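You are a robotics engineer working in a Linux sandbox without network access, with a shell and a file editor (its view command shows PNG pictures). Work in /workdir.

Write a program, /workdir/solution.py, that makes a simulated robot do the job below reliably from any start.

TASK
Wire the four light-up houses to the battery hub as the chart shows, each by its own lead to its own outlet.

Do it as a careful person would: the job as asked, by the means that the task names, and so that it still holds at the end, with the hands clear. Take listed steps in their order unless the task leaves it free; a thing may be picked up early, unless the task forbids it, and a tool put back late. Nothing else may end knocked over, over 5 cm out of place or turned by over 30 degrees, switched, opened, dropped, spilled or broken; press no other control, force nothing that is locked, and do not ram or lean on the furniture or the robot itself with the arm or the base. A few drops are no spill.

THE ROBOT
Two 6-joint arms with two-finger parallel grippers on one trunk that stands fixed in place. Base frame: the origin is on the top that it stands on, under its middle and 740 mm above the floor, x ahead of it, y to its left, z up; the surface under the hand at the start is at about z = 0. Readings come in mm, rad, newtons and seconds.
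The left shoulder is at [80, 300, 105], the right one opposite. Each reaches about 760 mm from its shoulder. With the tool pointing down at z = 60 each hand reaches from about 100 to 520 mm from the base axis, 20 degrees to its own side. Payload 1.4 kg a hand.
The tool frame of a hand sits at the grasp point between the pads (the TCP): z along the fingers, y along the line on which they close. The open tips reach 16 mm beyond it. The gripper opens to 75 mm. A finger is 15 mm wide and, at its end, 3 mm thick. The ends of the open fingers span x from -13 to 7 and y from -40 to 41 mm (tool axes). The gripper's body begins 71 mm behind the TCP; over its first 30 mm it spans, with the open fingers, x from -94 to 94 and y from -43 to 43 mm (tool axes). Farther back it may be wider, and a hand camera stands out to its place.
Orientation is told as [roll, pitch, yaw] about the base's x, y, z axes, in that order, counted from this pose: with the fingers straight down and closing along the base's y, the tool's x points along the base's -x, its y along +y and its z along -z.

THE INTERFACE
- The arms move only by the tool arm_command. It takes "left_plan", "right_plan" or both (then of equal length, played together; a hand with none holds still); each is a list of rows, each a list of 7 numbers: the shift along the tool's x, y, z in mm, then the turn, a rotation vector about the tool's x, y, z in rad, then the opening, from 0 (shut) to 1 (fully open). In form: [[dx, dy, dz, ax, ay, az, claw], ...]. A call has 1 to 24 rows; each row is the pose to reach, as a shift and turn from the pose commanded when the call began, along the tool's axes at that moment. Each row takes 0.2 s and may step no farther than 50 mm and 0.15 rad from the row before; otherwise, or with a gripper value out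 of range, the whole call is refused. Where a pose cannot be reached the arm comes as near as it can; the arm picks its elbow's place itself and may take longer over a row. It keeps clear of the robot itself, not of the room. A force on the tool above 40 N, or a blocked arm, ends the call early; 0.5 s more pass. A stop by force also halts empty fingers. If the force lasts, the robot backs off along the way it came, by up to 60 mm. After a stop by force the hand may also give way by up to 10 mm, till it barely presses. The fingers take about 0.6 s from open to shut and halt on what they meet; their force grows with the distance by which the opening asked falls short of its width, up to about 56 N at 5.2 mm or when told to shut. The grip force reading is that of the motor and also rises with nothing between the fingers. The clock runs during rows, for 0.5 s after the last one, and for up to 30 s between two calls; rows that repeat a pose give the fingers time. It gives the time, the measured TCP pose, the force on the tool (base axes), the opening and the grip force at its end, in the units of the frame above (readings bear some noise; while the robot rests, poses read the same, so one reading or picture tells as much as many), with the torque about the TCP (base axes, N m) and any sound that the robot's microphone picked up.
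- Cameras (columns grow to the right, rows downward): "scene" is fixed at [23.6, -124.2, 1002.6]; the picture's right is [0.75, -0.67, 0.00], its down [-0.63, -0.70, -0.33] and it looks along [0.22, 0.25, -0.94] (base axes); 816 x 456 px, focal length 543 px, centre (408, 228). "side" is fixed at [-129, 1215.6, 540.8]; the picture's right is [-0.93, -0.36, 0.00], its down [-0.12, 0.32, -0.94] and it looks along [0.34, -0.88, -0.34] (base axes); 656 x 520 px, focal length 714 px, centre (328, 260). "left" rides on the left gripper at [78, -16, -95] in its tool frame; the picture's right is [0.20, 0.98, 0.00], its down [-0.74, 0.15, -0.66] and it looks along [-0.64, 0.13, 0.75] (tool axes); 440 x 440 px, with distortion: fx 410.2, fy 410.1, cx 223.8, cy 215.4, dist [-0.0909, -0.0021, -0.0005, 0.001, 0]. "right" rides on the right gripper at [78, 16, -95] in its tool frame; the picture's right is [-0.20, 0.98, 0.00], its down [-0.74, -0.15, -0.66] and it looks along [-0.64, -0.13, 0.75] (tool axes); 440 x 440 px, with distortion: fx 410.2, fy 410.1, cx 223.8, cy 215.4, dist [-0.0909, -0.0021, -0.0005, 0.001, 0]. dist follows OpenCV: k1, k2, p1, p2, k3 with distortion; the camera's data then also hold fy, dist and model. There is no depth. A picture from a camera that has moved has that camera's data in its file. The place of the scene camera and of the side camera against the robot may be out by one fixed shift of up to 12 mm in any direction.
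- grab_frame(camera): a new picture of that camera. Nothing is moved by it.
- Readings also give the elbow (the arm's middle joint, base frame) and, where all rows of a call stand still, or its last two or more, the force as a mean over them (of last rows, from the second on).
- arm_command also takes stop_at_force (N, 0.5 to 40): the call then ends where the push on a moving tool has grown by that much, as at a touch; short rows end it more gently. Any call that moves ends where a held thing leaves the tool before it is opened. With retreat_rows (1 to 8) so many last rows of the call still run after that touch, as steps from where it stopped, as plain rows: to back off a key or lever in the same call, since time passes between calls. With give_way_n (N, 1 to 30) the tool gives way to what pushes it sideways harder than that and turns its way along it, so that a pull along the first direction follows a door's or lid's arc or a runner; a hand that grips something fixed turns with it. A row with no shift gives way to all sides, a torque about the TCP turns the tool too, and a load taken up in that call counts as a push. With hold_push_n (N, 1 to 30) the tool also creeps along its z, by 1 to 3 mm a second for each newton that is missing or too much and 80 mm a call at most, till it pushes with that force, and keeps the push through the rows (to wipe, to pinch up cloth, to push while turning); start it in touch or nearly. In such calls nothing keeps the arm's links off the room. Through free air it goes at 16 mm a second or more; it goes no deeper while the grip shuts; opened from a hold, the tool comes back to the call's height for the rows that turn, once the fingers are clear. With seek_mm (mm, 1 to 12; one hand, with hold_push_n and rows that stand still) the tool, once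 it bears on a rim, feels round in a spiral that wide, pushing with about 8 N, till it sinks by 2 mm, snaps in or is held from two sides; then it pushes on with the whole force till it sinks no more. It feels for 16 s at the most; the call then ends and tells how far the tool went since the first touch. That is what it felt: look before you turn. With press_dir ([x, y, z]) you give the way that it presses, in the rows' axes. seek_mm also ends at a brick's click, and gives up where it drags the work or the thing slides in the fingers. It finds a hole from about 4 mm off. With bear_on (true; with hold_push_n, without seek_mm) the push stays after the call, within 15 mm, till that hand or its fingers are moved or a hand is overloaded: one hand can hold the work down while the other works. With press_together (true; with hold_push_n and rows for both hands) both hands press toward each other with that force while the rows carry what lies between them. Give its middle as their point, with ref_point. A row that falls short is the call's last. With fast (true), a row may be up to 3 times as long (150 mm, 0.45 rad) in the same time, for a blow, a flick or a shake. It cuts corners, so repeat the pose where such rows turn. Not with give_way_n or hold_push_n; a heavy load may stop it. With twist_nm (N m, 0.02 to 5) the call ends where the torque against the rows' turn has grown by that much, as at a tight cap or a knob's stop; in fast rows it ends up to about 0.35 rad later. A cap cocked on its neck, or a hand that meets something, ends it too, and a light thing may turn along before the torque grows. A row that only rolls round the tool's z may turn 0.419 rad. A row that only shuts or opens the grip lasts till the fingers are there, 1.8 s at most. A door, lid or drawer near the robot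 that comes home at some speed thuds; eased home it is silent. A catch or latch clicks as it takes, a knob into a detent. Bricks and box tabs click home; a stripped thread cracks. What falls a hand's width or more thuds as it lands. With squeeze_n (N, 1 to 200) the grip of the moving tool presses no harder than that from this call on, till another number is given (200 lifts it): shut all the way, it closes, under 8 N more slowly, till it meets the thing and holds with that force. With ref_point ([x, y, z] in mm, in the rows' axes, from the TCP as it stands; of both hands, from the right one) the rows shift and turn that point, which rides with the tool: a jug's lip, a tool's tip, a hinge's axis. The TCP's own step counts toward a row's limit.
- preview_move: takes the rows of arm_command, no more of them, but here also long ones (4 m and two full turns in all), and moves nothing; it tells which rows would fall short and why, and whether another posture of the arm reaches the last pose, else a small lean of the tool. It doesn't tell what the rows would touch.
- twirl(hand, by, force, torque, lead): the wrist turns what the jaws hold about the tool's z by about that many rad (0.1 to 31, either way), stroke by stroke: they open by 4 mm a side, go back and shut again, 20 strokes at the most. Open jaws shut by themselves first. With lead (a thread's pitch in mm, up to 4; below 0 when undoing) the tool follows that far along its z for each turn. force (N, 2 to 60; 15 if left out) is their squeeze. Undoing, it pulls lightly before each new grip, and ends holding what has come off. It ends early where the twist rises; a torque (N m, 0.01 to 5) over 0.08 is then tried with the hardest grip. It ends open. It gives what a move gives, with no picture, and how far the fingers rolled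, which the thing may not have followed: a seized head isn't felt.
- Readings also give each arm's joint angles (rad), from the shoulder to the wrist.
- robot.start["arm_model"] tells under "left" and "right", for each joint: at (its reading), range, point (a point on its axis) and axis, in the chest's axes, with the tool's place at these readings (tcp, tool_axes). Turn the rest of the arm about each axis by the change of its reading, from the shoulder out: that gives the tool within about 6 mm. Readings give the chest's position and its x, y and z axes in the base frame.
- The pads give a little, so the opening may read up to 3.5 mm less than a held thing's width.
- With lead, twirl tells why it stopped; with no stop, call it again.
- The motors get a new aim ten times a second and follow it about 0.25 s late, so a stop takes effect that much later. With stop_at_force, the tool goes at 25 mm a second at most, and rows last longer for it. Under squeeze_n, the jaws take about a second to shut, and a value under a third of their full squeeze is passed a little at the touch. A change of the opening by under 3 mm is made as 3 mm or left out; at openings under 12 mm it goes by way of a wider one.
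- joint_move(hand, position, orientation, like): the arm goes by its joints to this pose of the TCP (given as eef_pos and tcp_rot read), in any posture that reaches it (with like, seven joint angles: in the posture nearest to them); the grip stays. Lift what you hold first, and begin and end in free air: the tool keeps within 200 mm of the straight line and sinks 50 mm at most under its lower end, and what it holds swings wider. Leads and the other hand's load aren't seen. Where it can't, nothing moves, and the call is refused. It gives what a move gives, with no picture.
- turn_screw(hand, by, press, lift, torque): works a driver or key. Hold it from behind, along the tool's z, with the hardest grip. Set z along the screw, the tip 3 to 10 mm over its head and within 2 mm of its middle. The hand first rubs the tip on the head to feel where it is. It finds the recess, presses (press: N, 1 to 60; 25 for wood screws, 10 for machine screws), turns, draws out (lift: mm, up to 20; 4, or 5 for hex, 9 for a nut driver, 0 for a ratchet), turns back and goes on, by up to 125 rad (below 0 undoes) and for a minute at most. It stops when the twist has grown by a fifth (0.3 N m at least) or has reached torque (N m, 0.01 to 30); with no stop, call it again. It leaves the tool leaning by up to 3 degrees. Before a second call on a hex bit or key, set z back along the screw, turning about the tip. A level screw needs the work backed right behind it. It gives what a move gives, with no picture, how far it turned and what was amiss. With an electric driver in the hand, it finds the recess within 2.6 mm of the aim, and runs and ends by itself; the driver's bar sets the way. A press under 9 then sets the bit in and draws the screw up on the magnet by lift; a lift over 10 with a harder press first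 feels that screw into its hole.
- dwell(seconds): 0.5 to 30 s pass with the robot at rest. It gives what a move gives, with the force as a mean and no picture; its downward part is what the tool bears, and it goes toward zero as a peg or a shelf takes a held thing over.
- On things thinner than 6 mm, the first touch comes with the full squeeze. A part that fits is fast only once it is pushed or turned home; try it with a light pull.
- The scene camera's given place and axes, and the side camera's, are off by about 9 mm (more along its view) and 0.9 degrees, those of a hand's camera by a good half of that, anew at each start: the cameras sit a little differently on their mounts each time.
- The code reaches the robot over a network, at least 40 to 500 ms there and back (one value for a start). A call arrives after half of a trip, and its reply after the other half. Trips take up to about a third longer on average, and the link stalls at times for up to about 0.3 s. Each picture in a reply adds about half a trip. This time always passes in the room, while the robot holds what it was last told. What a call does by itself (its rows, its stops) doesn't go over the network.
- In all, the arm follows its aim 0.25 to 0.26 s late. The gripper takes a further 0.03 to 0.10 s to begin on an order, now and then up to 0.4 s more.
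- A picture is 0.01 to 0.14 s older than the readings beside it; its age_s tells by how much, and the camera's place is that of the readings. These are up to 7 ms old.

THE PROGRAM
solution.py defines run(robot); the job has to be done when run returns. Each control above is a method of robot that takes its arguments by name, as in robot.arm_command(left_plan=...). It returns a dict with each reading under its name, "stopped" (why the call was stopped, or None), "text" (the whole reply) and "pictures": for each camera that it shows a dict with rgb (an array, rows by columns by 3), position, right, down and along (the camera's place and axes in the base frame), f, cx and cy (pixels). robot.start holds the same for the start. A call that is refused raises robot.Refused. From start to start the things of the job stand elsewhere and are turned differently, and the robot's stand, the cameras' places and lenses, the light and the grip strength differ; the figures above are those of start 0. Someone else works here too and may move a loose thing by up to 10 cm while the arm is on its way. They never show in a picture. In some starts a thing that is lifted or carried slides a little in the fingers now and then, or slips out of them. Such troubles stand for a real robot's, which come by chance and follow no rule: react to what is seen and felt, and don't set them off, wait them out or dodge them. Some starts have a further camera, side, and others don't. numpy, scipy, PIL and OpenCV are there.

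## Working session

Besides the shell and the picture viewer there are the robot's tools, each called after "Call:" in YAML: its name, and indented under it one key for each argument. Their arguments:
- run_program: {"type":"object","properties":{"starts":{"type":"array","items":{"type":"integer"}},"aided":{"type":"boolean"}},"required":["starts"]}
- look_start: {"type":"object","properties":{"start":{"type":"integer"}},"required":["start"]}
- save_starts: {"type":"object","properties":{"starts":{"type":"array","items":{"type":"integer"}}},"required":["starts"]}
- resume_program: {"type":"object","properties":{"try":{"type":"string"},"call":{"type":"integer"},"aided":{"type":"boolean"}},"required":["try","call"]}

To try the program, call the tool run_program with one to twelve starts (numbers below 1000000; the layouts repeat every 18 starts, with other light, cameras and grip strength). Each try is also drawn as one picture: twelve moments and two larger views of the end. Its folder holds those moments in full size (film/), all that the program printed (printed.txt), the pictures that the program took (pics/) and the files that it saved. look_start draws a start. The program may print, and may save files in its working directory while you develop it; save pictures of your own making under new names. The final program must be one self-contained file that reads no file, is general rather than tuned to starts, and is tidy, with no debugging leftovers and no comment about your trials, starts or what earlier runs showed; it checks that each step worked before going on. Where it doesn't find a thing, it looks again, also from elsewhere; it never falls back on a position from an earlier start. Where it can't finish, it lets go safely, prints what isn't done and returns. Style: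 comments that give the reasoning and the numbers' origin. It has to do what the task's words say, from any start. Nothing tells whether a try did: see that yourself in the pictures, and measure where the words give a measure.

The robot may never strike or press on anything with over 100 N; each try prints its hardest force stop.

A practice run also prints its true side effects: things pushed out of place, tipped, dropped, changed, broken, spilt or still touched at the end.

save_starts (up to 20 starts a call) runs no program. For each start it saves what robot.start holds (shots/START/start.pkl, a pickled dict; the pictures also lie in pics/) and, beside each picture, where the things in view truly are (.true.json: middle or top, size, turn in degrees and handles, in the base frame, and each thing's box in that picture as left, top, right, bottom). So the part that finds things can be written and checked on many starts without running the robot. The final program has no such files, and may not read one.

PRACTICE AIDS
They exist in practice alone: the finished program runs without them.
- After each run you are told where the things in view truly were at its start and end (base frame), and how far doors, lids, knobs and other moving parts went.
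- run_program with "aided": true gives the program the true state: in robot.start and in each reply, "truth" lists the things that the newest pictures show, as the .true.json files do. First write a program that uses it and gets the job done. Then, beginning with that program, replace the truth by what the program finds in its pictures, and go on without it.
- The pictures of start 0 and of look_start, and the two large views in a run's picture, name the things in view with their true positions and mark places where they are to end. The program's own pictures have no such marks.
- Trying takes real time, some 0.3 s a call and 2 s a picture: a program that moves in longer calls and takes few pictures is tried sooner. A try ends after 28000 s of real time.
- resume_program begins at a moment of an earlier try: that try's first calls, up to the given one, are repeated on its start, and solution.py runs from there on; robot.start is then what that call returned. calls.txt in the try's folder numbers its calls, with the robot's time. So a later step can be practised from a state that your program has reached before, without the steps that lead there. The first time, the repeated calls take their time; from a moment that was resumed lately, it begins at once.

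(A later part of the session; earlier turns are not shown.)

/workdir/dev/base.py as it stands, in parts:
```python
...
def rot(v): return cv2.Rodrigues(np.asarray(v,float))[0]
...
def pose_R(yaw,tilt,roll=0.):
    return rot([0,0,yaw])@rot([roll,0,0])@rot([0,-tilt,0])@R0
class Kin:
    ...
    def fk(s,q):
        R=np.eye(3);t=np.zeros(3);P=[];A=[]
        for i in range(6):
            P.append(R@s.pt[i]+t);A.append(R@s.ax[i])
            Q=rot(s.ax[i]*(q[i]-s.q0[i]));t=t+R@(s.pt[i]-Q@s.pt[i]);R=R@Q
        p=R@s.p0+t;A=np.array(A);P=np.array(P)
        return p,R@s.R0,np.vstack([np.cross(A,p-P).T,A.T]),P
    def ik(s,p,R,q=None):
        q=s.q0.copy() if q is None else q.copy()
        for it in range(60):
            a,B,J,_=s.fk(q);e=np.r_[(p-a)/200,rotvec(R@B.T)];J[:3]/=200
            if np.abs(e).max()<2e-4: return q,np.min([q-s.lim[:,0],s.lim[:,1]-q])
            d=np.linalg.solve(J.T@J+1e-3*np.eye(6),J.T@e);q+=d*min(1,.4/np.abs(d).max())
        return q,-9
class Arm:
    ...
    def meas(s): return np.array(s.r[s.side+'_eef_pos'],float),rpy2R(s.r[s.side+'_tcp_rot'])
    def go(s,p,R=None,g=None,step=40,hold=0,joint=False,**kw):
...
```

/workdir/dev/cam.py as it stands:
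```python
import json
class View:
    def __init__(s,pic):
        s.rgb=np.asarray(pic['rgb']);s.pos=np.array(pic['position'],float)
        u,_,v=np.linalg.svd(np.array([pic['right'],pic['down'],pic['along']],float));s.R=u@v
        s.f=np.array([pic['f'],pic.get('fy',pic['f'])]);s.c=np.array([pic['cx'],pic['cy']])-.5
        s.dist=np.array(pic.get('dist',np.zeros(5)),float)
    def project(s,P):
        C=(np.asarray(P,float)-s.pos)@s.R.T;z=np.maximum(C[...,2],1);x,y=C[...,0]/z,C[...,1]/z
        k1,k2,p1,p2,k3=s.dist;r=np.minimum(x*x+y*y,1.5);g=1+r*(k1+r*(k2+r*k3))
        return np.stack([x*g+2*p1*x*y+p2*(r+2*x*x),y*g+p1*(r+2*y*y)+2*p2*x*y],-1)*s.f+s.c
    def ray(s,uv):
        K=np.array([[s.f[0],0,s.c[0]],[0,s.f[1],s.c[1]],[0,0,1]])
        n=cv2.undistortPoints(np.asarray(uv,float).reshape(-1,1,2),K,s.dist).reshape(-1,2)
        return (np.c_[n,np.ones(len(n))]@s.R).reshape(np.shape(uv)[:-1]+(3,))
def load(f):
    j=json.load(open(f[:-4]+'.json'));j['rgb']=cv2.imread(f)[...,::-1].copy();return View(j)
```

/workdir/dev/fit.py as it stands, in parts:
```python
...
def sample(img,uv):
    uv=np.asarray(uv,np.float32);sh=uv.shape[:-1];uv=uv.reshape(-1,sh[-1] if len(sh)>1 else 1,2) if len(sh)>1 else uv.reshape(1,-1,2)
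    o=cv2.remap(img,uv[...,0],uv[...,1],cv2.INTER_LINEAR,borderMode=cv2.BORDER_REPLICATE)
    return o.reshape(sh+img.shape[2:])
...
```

Call:
run_program:
  starts: [0]

```text
start 0: the program ran to its end; ended at 59 s after 36 calls; force stops 0; side effects: none; picture: runs/005_start0/film.png
truly, at the start (base frame, mm): yellow lead middle [343.0, -20.0, 4.0]; yellow plug middle [265.0, 111.0, 8.0], turned 140.0 degrees; yellow plug middle [318.0, 104.0, 8.0], turned -110.0 degrees; white lead middle [290.0, 341.0, 2.0]; white plug middle [333.0, 200.0, 8.0], turned -78.0 degrees; white plug middle [366.0, 233.0, 8.0], turned -62.0 degrees; red lead middle [363.0, -56.0, 3.0]; red plug middle [356.0, 86.0, 8.0], turned -89.0 degrees; red plug middle [398.0, 75.0, 8.0], turned 49.0 degrees; blue lead middle [162.0, 408.0, 2.0]; blue plug middle [210.0, 269.0, 8.0], turned -66.0 degrees; blue plug middle [242.0, 303.0, 8.0], turned -69.0 degrees; tall turned pedestal middle [405.0, -255.0, 36.0], turned 0.0 degrees; gold deer middle [410.0, -342.0, 28.0], turned -95.0 degrees; short turned pedestal middle [330.0, -265.0, 26.0], turned 0.0 degrees; short turned pedestal middle [330.0, -342.0, 26.0], turned 0.0 degrees
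truly, at the end (base frame, mm): yellow lead middle [343.0, -20.0, 4.0]; yellow plug middle [265.0, 111.0, 8.0], turned 140.0 degrees; yellow plug middle [318.0, 104.0, 8.0], turned -110.0 degrees; white lead middle [290.0, 341.0, 2.0]; white plug middle [333.0, 200.0, 8.0], turned -78.0 degrees; white plug middle [366.0, 233.0, 8.0], turned -62.0 degrees; red lead middle [363.0, -56.0, 3.0]; red plug middle [356.0, 86.0, 8.0], turned -89.0 degrees; red plug middle [398.0, 75.0, 8.0], turned 49.0 degrees; blue lead middle [162.0, 408.0, 2.0]; blue plug middle [210.0, 269.0, 8.0], turned -66.0 degrees; blue plug middle [242.0, 303.0, 8.0], turned -69.0 degrees; tall turned pedestal middle [405.0, -255.0, 36.0], turned 0.0 degrees; gold deer middle [410.0, -342.0, 28.0], turned -95.0 degrees; short turned pedestal middle [330.0, -265.0, 26.0], turned 0.0 degrees; short turned pedestal middle [330.0, -342.0, 26.0], turned 0.0 degrees
fast
  3.6 [-2.5  0.3  7.4] [ -3.3 -12.3 -13.9  21.9 -17.7 -21.1]
  5.1 [-1.1 -0.5  7.3] [ -1.5 -11.9 -14.   15.9 -11.6 -10.9]
  6.6 [-1.2 -0.5  7.1] [ -1.4 -12.2 -12.8  15.1 -11.6 -10.7]
  8.2 [-1.2 -0.4  7. ] [ -1.9 -10.6 -14.4  16.9 -12.3 -11.2]
  9.6 [-1.3 -0.4  6.8] [ -1.8 -10.9 -13.2  16.1 -12.3 -11. ]
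  11.2 [-1.1 -0.4  6.7] [ -2.1 -10.3 -13.6  15.8 -12.3 -11.3]
  12.7 [-1.2 -0.4  6.5] [ -1.9 -10.6 -12.4  15.  -12.3 -11.2]
fast
  15.7 [-1.5  0.2  6.6] [  2.7 -10.4 -13.   22.4   9.4  24.1]
  17.3 [ 0.9 -0.4  6.5] [  2.7  -8.4 -14.9  14.    8.9  13. ]
  18.9 [ 0.9 -0.3  6.3] [  2.4  -8.5 -14.1  13.2   8.9  12.7]
  20.4 [ 0.8 -0.2  6.2] [  2.3  -8.9 -13.1  12.7   8.8  12.6]
  21.9 [ 0.7 -0.2  6. ] [  2.4  -9.2 -11.9  11.8   8.9  12.7]
slow
  25.7 [  0.6   1.3 -13.2] [ -7.7  32.3  12.1 -13.3 -11.6 -18.6]
  27.3 [ -0.3   1.5 -13.1] [ -7.6  31.6  12.6 -10.1 -11.7 -13.4]
  28.8 [ -0.2   1.4 -12.8] [ -7.2  30.2  13.1 -11.1 -11.  -13.1]
  30.3 [ -0.1   1.3 -12.6] [ -7.1  30.7  11.7 -10.2 -11.  -13. ]
  31.8 [  0.    1.3 -12.2] [ -7.1  30.   11.   -9.7 -10.7 -13.1]
slower
  37.9 [-0.3 -1.9 10. ] [  7.7 -18.4 -15.8  17.9   9.3  16.6]
  39.4 [-0.3 -1.8  9.8] [  7.5 -18.5 -14.9  16.9   8.8  14.4]
  40.9 [-0.3 -1.6  9.6] [  6.8 -16.9 -16.2  18.5   8.3  13.8]
  42.4 [-0.4 -1.5  9.5] [  7.5 -17.  -15.7  18.6  10.4  14.6]
  43.9 [-0.6 -1.7  9.3] [  8.3 -17.3 -14.6  17.8  10.5  15.3]
small
  46.7 [-0.5 -1.7 10. ] [  7.8 -19.7 -14.1  17.5   9.9  15.7]
  48.2 [-0.4 -1.6  9.8] [  7.5 -19.4 -13.6  16.7   9.6  14.4]
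  49.7 [-0.4 -1.4  9.3] [  7.6 -17.3 -14.4  17.7  11.2  14.7]
  51.3 [-0.5 -1.3  9.1] [  7.4 -16.8 -14.3  18.1  11.   14.5]
small hold
  54.6 [ 0.  -1.5 10.2] [  7.8 -20.3 -13.9  16.1  11.5  12.8]
  56.1 [ 0.  -1.3 10. ] [  8.  -18.3 -15.8  18.4  13.5  15. ]
  57.6 [-0.1 -1.2  9.8] [  7.8 -18.7 -14.5  17.5  13.5  14.8]
```

```bash
cd /workdir
cat > solution.py <<'E'
exec(open('/workdir/dev/base.py').read())
def run(robot):
    L=Arm(robot,'left')
    np.set_printoptions(suppress=True,precision=1,linewidth=170)
    log=[]
    def rec():
        q=L.kin.ik(L.p,L.R,L.q())[0];qm=L.kin.ik(*L.meas(),L.q())[0]
        r=L.r;F=np.array(r.get('left_mean force',r['left_force']));M=np.array(r['left_ft_torque'])
        J=L.kin.fk(qm)[2];J[:3]/=1000
        print(L.p,L.meas()[0],(q-qm)*1e3,'F',F,'M',r['left_ft_torque'],'tau',-J.T@np.r_[F,M],r['stopped'])
        log.append((q,qm,F,M,J))
    L.go([340,280,130],pose_R(0,.15),joint=True)
    L.go([390,275,45],pose_R(0,.5),g=0)
    L.go([410,275,35],step=10);rec()
    for x in range(418,490,6):
        L.go([x,275,35],step=4,hold=3);rec()
        if x in (424,448,466,478): robot.grab_frame(camera='left');robot.grab_frame(camera='side')
        if abs(L.r['left_force'][0])>30 or L.r['stopped']: break
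    L.go([390,275,45],step=10)
    pickle.dump(log,open('log.pkl','wb'))
E
```

```text
(no output)
```

Call:
run_program:
  starts: [0]

```text
start 0: the program ran to its end; ended at 33 s after 20 calls; force stops 0; side effects: none; picture: runs/006_start0/film.png
truly, at the start (base frame, mm): yellow lead middle [343.0, -20.0, 4.0]; yellow plug middle [265.0, 111.0, 8.0], turned 140.0 degrees; yellow plug middle [318.0, 104.0, 8.0], turned -110.0 degrees; white lead middle [290.0, 341.0, 2.0]; white plug middle [333.0, 200.0, 8.0], turned -78.0 degrees; white plug middle [366.0, 233.0, 8.0], turned -62.0 degrees; red lead middle [363.0, -56.0, 3.0]; red plug middle [356.0, 86.0, 8.0], turned -89.0 degrees; red plug middle [398.0, 75.0, 8.0], turned 49.0 degrees; blue lead middle [162.0, 408.0, 2.0]; blue plug middle [210.0, 269.0, 8.0], turned -66.0 degrees; blue plug middle [242.0, 303.0, 8.0], turned -69.0 degrees; tall turned pedestal middle [405.0, -255.0, 36.0], turned 0.0 degrees; gold deer middle [410.0, -342.0, 28.0], turned -95.0 degrees; short turned pedestal middle [330.0, -265.0, 26.0], turned 0.0 degrees; short turned pedestal middle [330.0, -342.0, 26.0], turned 0.0 degrees
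truly, at the end (base frame, mm): yellow lead middle [343.0, -20.0, 4.0]; yellow plug middle [265.0, 111.0, 8.0], turned 140.0 degrees; yellow plug middle [318.0, 104.0, 8.0], turned -110.0 degrees; white lead middle [290.0, 341.0, 2.0]; white plug middle [333.0, 200.0, 8.0], turned -78.0 degrees; white plug middle [366.0, 233.0, 8.0], turned -62.0 degrees; red lead middle [363.0, -56.0, 3.0]; red plug middle [356.0, 86.0, 8.0], turned -89.0 degrees; red plug middle [398.0, 75.0, 8.0], turned 49.0 degrees; blue lead middle [162.0, 408.0, 2.0]; blue plug middle [210.0, 269.0, 8.0], turned -66.0 degrees; blue plug middle [242.0, 303.0, 8.0], turned -69.0 degrees; tall turned pedestal middle [405.0, -255.0, 36.0], turned 0.0 degrees; gold deer middle [410.0, -342.0, 28.0], turned -95.0 degrees; short turned pedestal middle [330.0, -265.0, 26.0], turned 0.0 degrees; short turned pedestal middle [330.0, -342.0, 26.0], turned 0.0 degrees
[410. 275.  35.] [399.5 275.1  32.7] [  0.   13.6 -15.7 -26.6   6.6   7.9] F [-4.7  1.   0.4] M [0.0, 0.12, -0.04] tau [ 0.2 -0.3 -1.6 -1.2 -0.1  0.1] None
[418. 275.  35.] [405.1 275.3  33.2] [ -0.1  24.5 -26.7 -24.5   5.9   6.9] F [-8.7  0.6  0.6] M [0.02, -0.17, -0.01] tau [-0.  -0.3 -2.6 -1.8 -0.   0. ] None
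[424. 275.  35.] [404.8 275.4  33.3] [ -1.5  30.1 -26.4 -53.5   4.7   5. ] F [-10.8   0.4   2. ] M [0.02, -0.26, 0.01] tau [-0.1  0.1 -2.7 -2.2  0.   0. ] None
[430. 275.  35.] [404.4 275.4  33.2] [ -2.6  33.  -24.  -84.9   4.8   3.3] F [-12.4   0.5   3.8] M [0.03, -0.31, 0.0] tau [-0.1  0.6 -2.7 -2.4  0.   0. ] None
[436. 275.  35.] [404.2 275.4  33.4] [  -4.2   39.1  -26.  -110.1    3.4    1.3] F [-14.    0.3   5.5] M [0.04, -0.37, 0.02] tau [-0.2  1.2 -2.7 -2.7  0.   0. ] None
[442. 275.  35.] [404.  275.5  33.5] [  -5.4   44.7  -28.5 -134.2    2.9    1.5] F [-15.5  -0.3   6.5] M [0.06, -0.44, 0.01] tau [-0.5  1.4 -2.9 -2.9  0.1 -0. ] None
[448. 275.  35.] [403.8 275.6  33.8] [  -6.6   49.4  -29.7 -159.9    1.7   -0.1] F [-16.1  -0.    7.8] M [0.03, -0.48, -0.03] tau [-0.4  1.9 -2.7 -3.1  0.1  0. ] None
[454. 275.  35.] [402.8 275.5  34.4] [  -8.    62.1  -40.9 -177.5    1.    -4.5] F [-23.9  -0.4   7.5] M [0.22, -2.28, 0.08] tau [-0.6  3.  -3.5 -3.2 -0.1 -0. ] None
[460. 275.  35.] [400.7 275.4  35.7] [  -9.4   69.5  -41.6 -212.3    0.9   -7.4] F [-26.5  -0.6   9.5] M [0.27, -2.62, 0.08] tau [-0.8  3.8 -3.5 -3.5 -0.1 -0. ] None
[466. 275.  35.] [399.  275.4  37.5] [ -10.1   77.5  -42.4 -245.6    1.8  -10.3] F [-29.1  -0.9  10.7] M [0.23, -2.93, 0.11] tau [-0.9  4.4 -3.7 -3.8  0.  -0.1] None
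[472. 275.  35.] [397.4 275.4  38.9] [ -11.5   82.3  -41.7 -279.3    0.6  -14.1] F [-30.5  -1.1  12.2] M [0.26, -3.12, 0.11] tau [-1.   5.  -3.5 -4.   0.  -0.1] None
```

```bash
cd /workdir
python3 - <<'E'
exec(open('dev/base.py').read());exec(open('dev/cam.py').read())
np.set_printoptions(suppress=True,precision=2,linewidth=200)
def ch(c): c=np.array(c,float)+4;return np.array([np.log(c[0]/c[1]),np.log(c[2]/c[1])])
for s in range(18):
    v=load(f'shots/{s}/pics/000_left.png');t=np.median(v.rgb[20:60,150:400].reshape(-1,3),0);w=np.median(v.rgb[190:225,180:270].reshape(-1,3),0);f=np.median(v.rgb[300:340,330:370].reshape(-1,3),0)
    v=load(f'shots/{s}/pics/000_scene.png');T=json.load(open(f'shots/{s}/pics/000_scene.true.json'))['things']
    o={}
    for x in T:
        if 'plug' in x['name'] and 'box' in x:
            b=x['box'];o[x['name'][0]]=np.median(v.rgb[(b[1]+b[3])//2-1:(b[1]+b[3])//2+2,(b[0]+b[2])//2-1:(b[0]+b[2])//2+2].reshape(-1,3),0).astype(int).tolist()
    print(s,t,ch(t),'white',w,ch(w)-ch(t),'fing',f,o)
E
```

```text
0 [133. 145. 133.] [-0.08 -0.08] white [185. 176. 163.] [0.13 0.01] fing [42. 40. 38.] {'y': [211, 162, 34], 'w': [220, 210, 197], 'r': [165, 48, 41], 'b': [47, 80, 147]}
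1 [118. 130. 120.] [-0.09 -0.08] white [153. 145. 133.] [ 0.15 -0.01] fing [36. 33. 30.] {'y': [185, 144, 34], 'w': [196, 186, 174], 'r': [139, 40, 34], 'b': [48, 76, 135]}
2 [103. 117. 119.] [-0.12  0.02] white [157. 153. 149.] [ 0.15 -0.04] fing [36. 36. 34.] {'y': [201, 160, 39], 'w': [214, 206, 197], 'r': [152, 51, 44], 'b': [44, 76, 142]}
3 [119. 131. 122.] [-0.09 -0.07] white [170. 162. 152.] [0.14 0.01] fing [36. 33. 31.] {'y': [175, 134, 28], 'w': [191, 178, 165], 'r': [139, 40, 34], 'b': [40, 69, 126]}
4 [124. 139. 133.] [-0.11 -0.04] white [183. 177. 169.] [ 0.14 -0.  ] fing [44. 41. 39.] {'y': [112, 96, 18], 'w': [126, 124, 114], 'r': [109, 35, 27], 'b': [62, 89, 151]}
5 [133. 144. 143.] [-0.08 -0.01] white [184. 172. 172.] [0.14 0.01] fing [50.  45.5 45. ] {'y': [145, 111, 27], 'w': [231, 226, 218], 'r': [99, 29, 24], 'b': [46, 70, 127]}
6 [114. 128. 120.] [-0.11 -0.06] white [171. 165. 156.] [0.15 0.01] fing [38. 35. 33.] {'y': [196, 143, 30], 'w': [234, 210, 189], 'r': [167, 52, 43], 'b': [52, 80, 140]}
7 [116. 128. 123.] [-0.1  -0.04] white [170. 162. 156.] [0.14 0.  ] fing [43. 40. 38.] {'y': [195, 157, 39], 'w': [220, 217, 205], 'r': [149, 49, 43], 'b': [50, 83, 148]}
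8 [116. 131. 124.] [-0.12 -0.05] white [173. 167. 158.] [ 0.15 -0.  ] fing [39. 36. 34.] {'y': [206, 165, 45], 'w': [215, 208, 200], 'r': [153, 51, 46], 'b': [48, 81, 147]}
9 [153. 169. 162.] [-0.1  -0.04] white [221. 210. 202.] [0.15 0.  ] fing [54. 49. 46.] {'y': [179, 147, 35], 'w': [196, 194, 186], 'r': [148, 48, 43], 'b': [43, 75, 138]}
10 [127. 138. 129.] [-0.08 -0.07] white [177. 167. 154.] [ 0.14 -0.01] fing [50. 46. 42.] {'y': [153, 125, 38], 'w': [147, 149, 147], 'r': [83, 24, 20], 'b': [69, 98, 171]}
11 [123. 140. 136.] [-0.13 -0.03] white [174. 170. 162.] [ 0.15 -0.02] fing [48. 47. 45.] {'y': [194, 150, 35], 'w': [207, 194, 181], 'r': [159, 47, 39], 'b': [45, 75, 139]}
12 [128. 147. 142.] [-0.13 -0.03] white [175. 173. 167.] [ 0.15 -0.  ] fing [42. 40. 38.] {'y': [148, 114, 16], 'w': [222, 216, 209], 'r': [115, 37, 32], 'b': [60, 80, 136]}
13 [144. 157. 148.] [-0.08 -0.06] white [202. 190. 177.] [ 0.14 -0.01] fing [53. 48. 44.] {'y': [110, 74, 0], 'w': [149, 142, 134], 'r': [114, 37, 31], 'b': [29, 52, 100]}
14 [120. 133. 126.] [-0.1  -0.05] white [53. 53. 53.] [0.1  0.05] fing [52. 50. 47.] {'r': [173, 57, 52], 'b': [39, 64, 118]}
15 [109. 129. 126.] [-0.16 -0.02] white [149. 153. 149.] [ 0.14 -0.  ] fing [43. 43. 41.] {'y': [217, 170, 45], 'w': [225, 215, 205], 'r': [166, 56, 48], 'b': [50, 79, 141]}
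16 [124. 141. 133.] [-0.12 -0.06] white [175. 172. 162.] [ 0.14 -0.  ] fing [40. 37. 35.] {'y': [206, 166, 52], 'w': [223, 217, 210], 'r': [159, 58, 51], 'b': [55, 88, 159]}
17 [118. 130. 121.] [-0.09 -0.07] white [169. 159. 148.] [ 0.15 -0.  ] fing [41. 37. 33.] {'y': [225, 179, 46], 'w': [246, 239, 228], 'r': [171, 59, 51], 'b': [58, 91, 158]}
```

```bash
cd /workdir; mkdir -p parts; python3 - <<'E'
import numpy as np,cv2,re
G={1:["M129 0 V209 H478 V1170 L140 959 V1180 L493 1409 H759 V209 H1082 V0"],
2:["M71 0 V195 Q126 316 227.5 431 T483 671 Q631 791 690.5 869 T750 1022 Q750 1206 565 1206 Q475 1206 427.5 1157.5 T366 1012 L83 1028 Q107 1224 229.5 1327 T563 1430 Q791 1430 913 1326 T1035 1034 Q1035 935 996 855 T896 707.5 T760.5 581 T616 466 T488.5 353 T403 231 H1057 V0"],
3:["M1065 391 Q1065 193 935 85 T565 -23 Q338 -23 204 81.5 T47 383 L333 408 Q360 205 564 205 Q665 205 721 255 T777 408 Q777 502 709 552 T507 602 H409 V829 H501 Q622 829 683 878.5 T744 1020 Q744 1107 695.5 1156.5 T554 1206 Q467 1206 413.5 1158 T352 1022 L71 1042 Q93 1224 222 1327 T559 1430 Q780 1430 904.5 1330.5 T1029 1055 Q1029 923 951.5 838 T728 725 Q890 702 977.5 614.5 T1065 391"],
4:["M940 287 V0 H672 V287 H31 V498 L626 1409 H940 V496 H1128 V287","M681 1155 L260 496 H672"]}
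for k,ps in G.items():
    out=[]
    for p in ps:
        P=[];c=None
        for op,a in re.findall(r'([A-Z])([^A-Z]*)',p):
            a=np.array(a.split(),float)
            if op in 'ML': P.append(a)
            elif op=='V': P.append(np.array([P[-1][0],a[0]]))
            elif op=='H': P.append(np.array([a[0],P[-1][1]]))
            else:
                s=P[-1];c=a[:2] if op=='Q' else 2*s-c;e=a[-2:]
                P+=[(1-t)**2*s+2*t*(1-t)*c+t*t*e for t in np.linspace(0,1,7)[1:]]
        P=(np.array(P)-[569.5,0])/14.09
        P=cv2.approxPolyDP(P.astype(np.float32),1.1,True)[:,0].round().astype(int)
        if (cv2.contourArea(P.astype(np.float32),True)>0)!=(not out): P=P[::-1]
        out.append(P.ravel().tolist())
    print(k,out)
E
cat > dev/rect.py <<'E'
exec(open('dev/base.py').read());exec(open('dev/cam.py').read());exec(open('dev/fit.py').read())
C=load('runs/003_start0/pics/007_left.png');x=np.array([407.08,98.93,30.37,-0.07,-0.01,0.08])
from scipy.optimize import least_squares
c=np.array([(174,469),(474,442),(791,414),(1121,390),(1288,212),(70,325),(1348,492),(1284,792)])/4-.375+(0,20)
def m2(d):
    h,W,H,D=d;s=34
    return np.array([(0,-1.5*s,h),(0,-.5*s,h),(0,.5*s,h),(0,1.5*s,h),(0,W,0),(0,-W,0),(0,W,H),(D,W,H)])
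x=least_squares(lambda x:(C.project(m2(x[6:])@rot(x[3:6]).T+x[:3])-c).ravel(),[430,100,0,0,0,0,25,70,40,60]).x
Y,Z=np.meshgrid(np.arange(75,-75,-.2),np.arange(45,-5,-.2));F=np.stack([0*Y,Y,Z],-1)
Y,X=np.meshgrid(np.arange(75,-75,-.2),np.arange(60,-5,-.2));T=np.stack([X,Y,0*X+x[8]],-1)
cv2.imwrite('dev/t.png',np.vstack([sample(C.rgb,C.project(P@rot(x[3:6]).T+x[:3])) for P in (T,F)])[...,::-1])
E
python3 dev/rect.py
```

```text
1 [[36, 0, 36, 15, 13, 15, 13, 100, -5, 100, -30, 84, -30, 68, -6, 83, -6, 15, -31, 15, -31, 0]]
2 [[35, 0, 35, 16, -12, 16, -4, 26, 23, 50, 31, 63, 33, 71, 32, 82, 29, 89, 21, 96, 9, 101, -10, 101, -21, 96, -29, 89, -35, 73, -14, 72, -10, 82, 0, 86, 10, 82, 12, 77, 13, 71, 7, 60, -19, 36, -31, 22, -35, 14, -35, 0]]
3 [[29, 9, 33, 15, 35, 23, 34, 34, 32, 39, 27, 46, 11, 51, 23, 56, 30, 64, 33, 75, 30, 86, 24, 94, 13, 100, -6, 101, -18, 98, -30, 89, -35, 74, -15, 73, -12, 81, -5, 85, 3, 85, 9, 82, 12, 74, 11, 67, 5, 60, -11, 59, -11, 43, 1, 42, 10, 39, 14, 33, 14, 25, 9, 17, 0, 15, -12, 18, -17, 29, -37, 27, -35, 19, -29, 8, -15, 0, 5, -1, 23, 4]]
4 [[26, 20, 40, 20, 40, 35, 26, 35, 26, 100, 4, 100, -38, 35, -38, 20, 7, 20, 7, 0, 26, 0], [7, 35, -22, 35, 8, 82]]
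```

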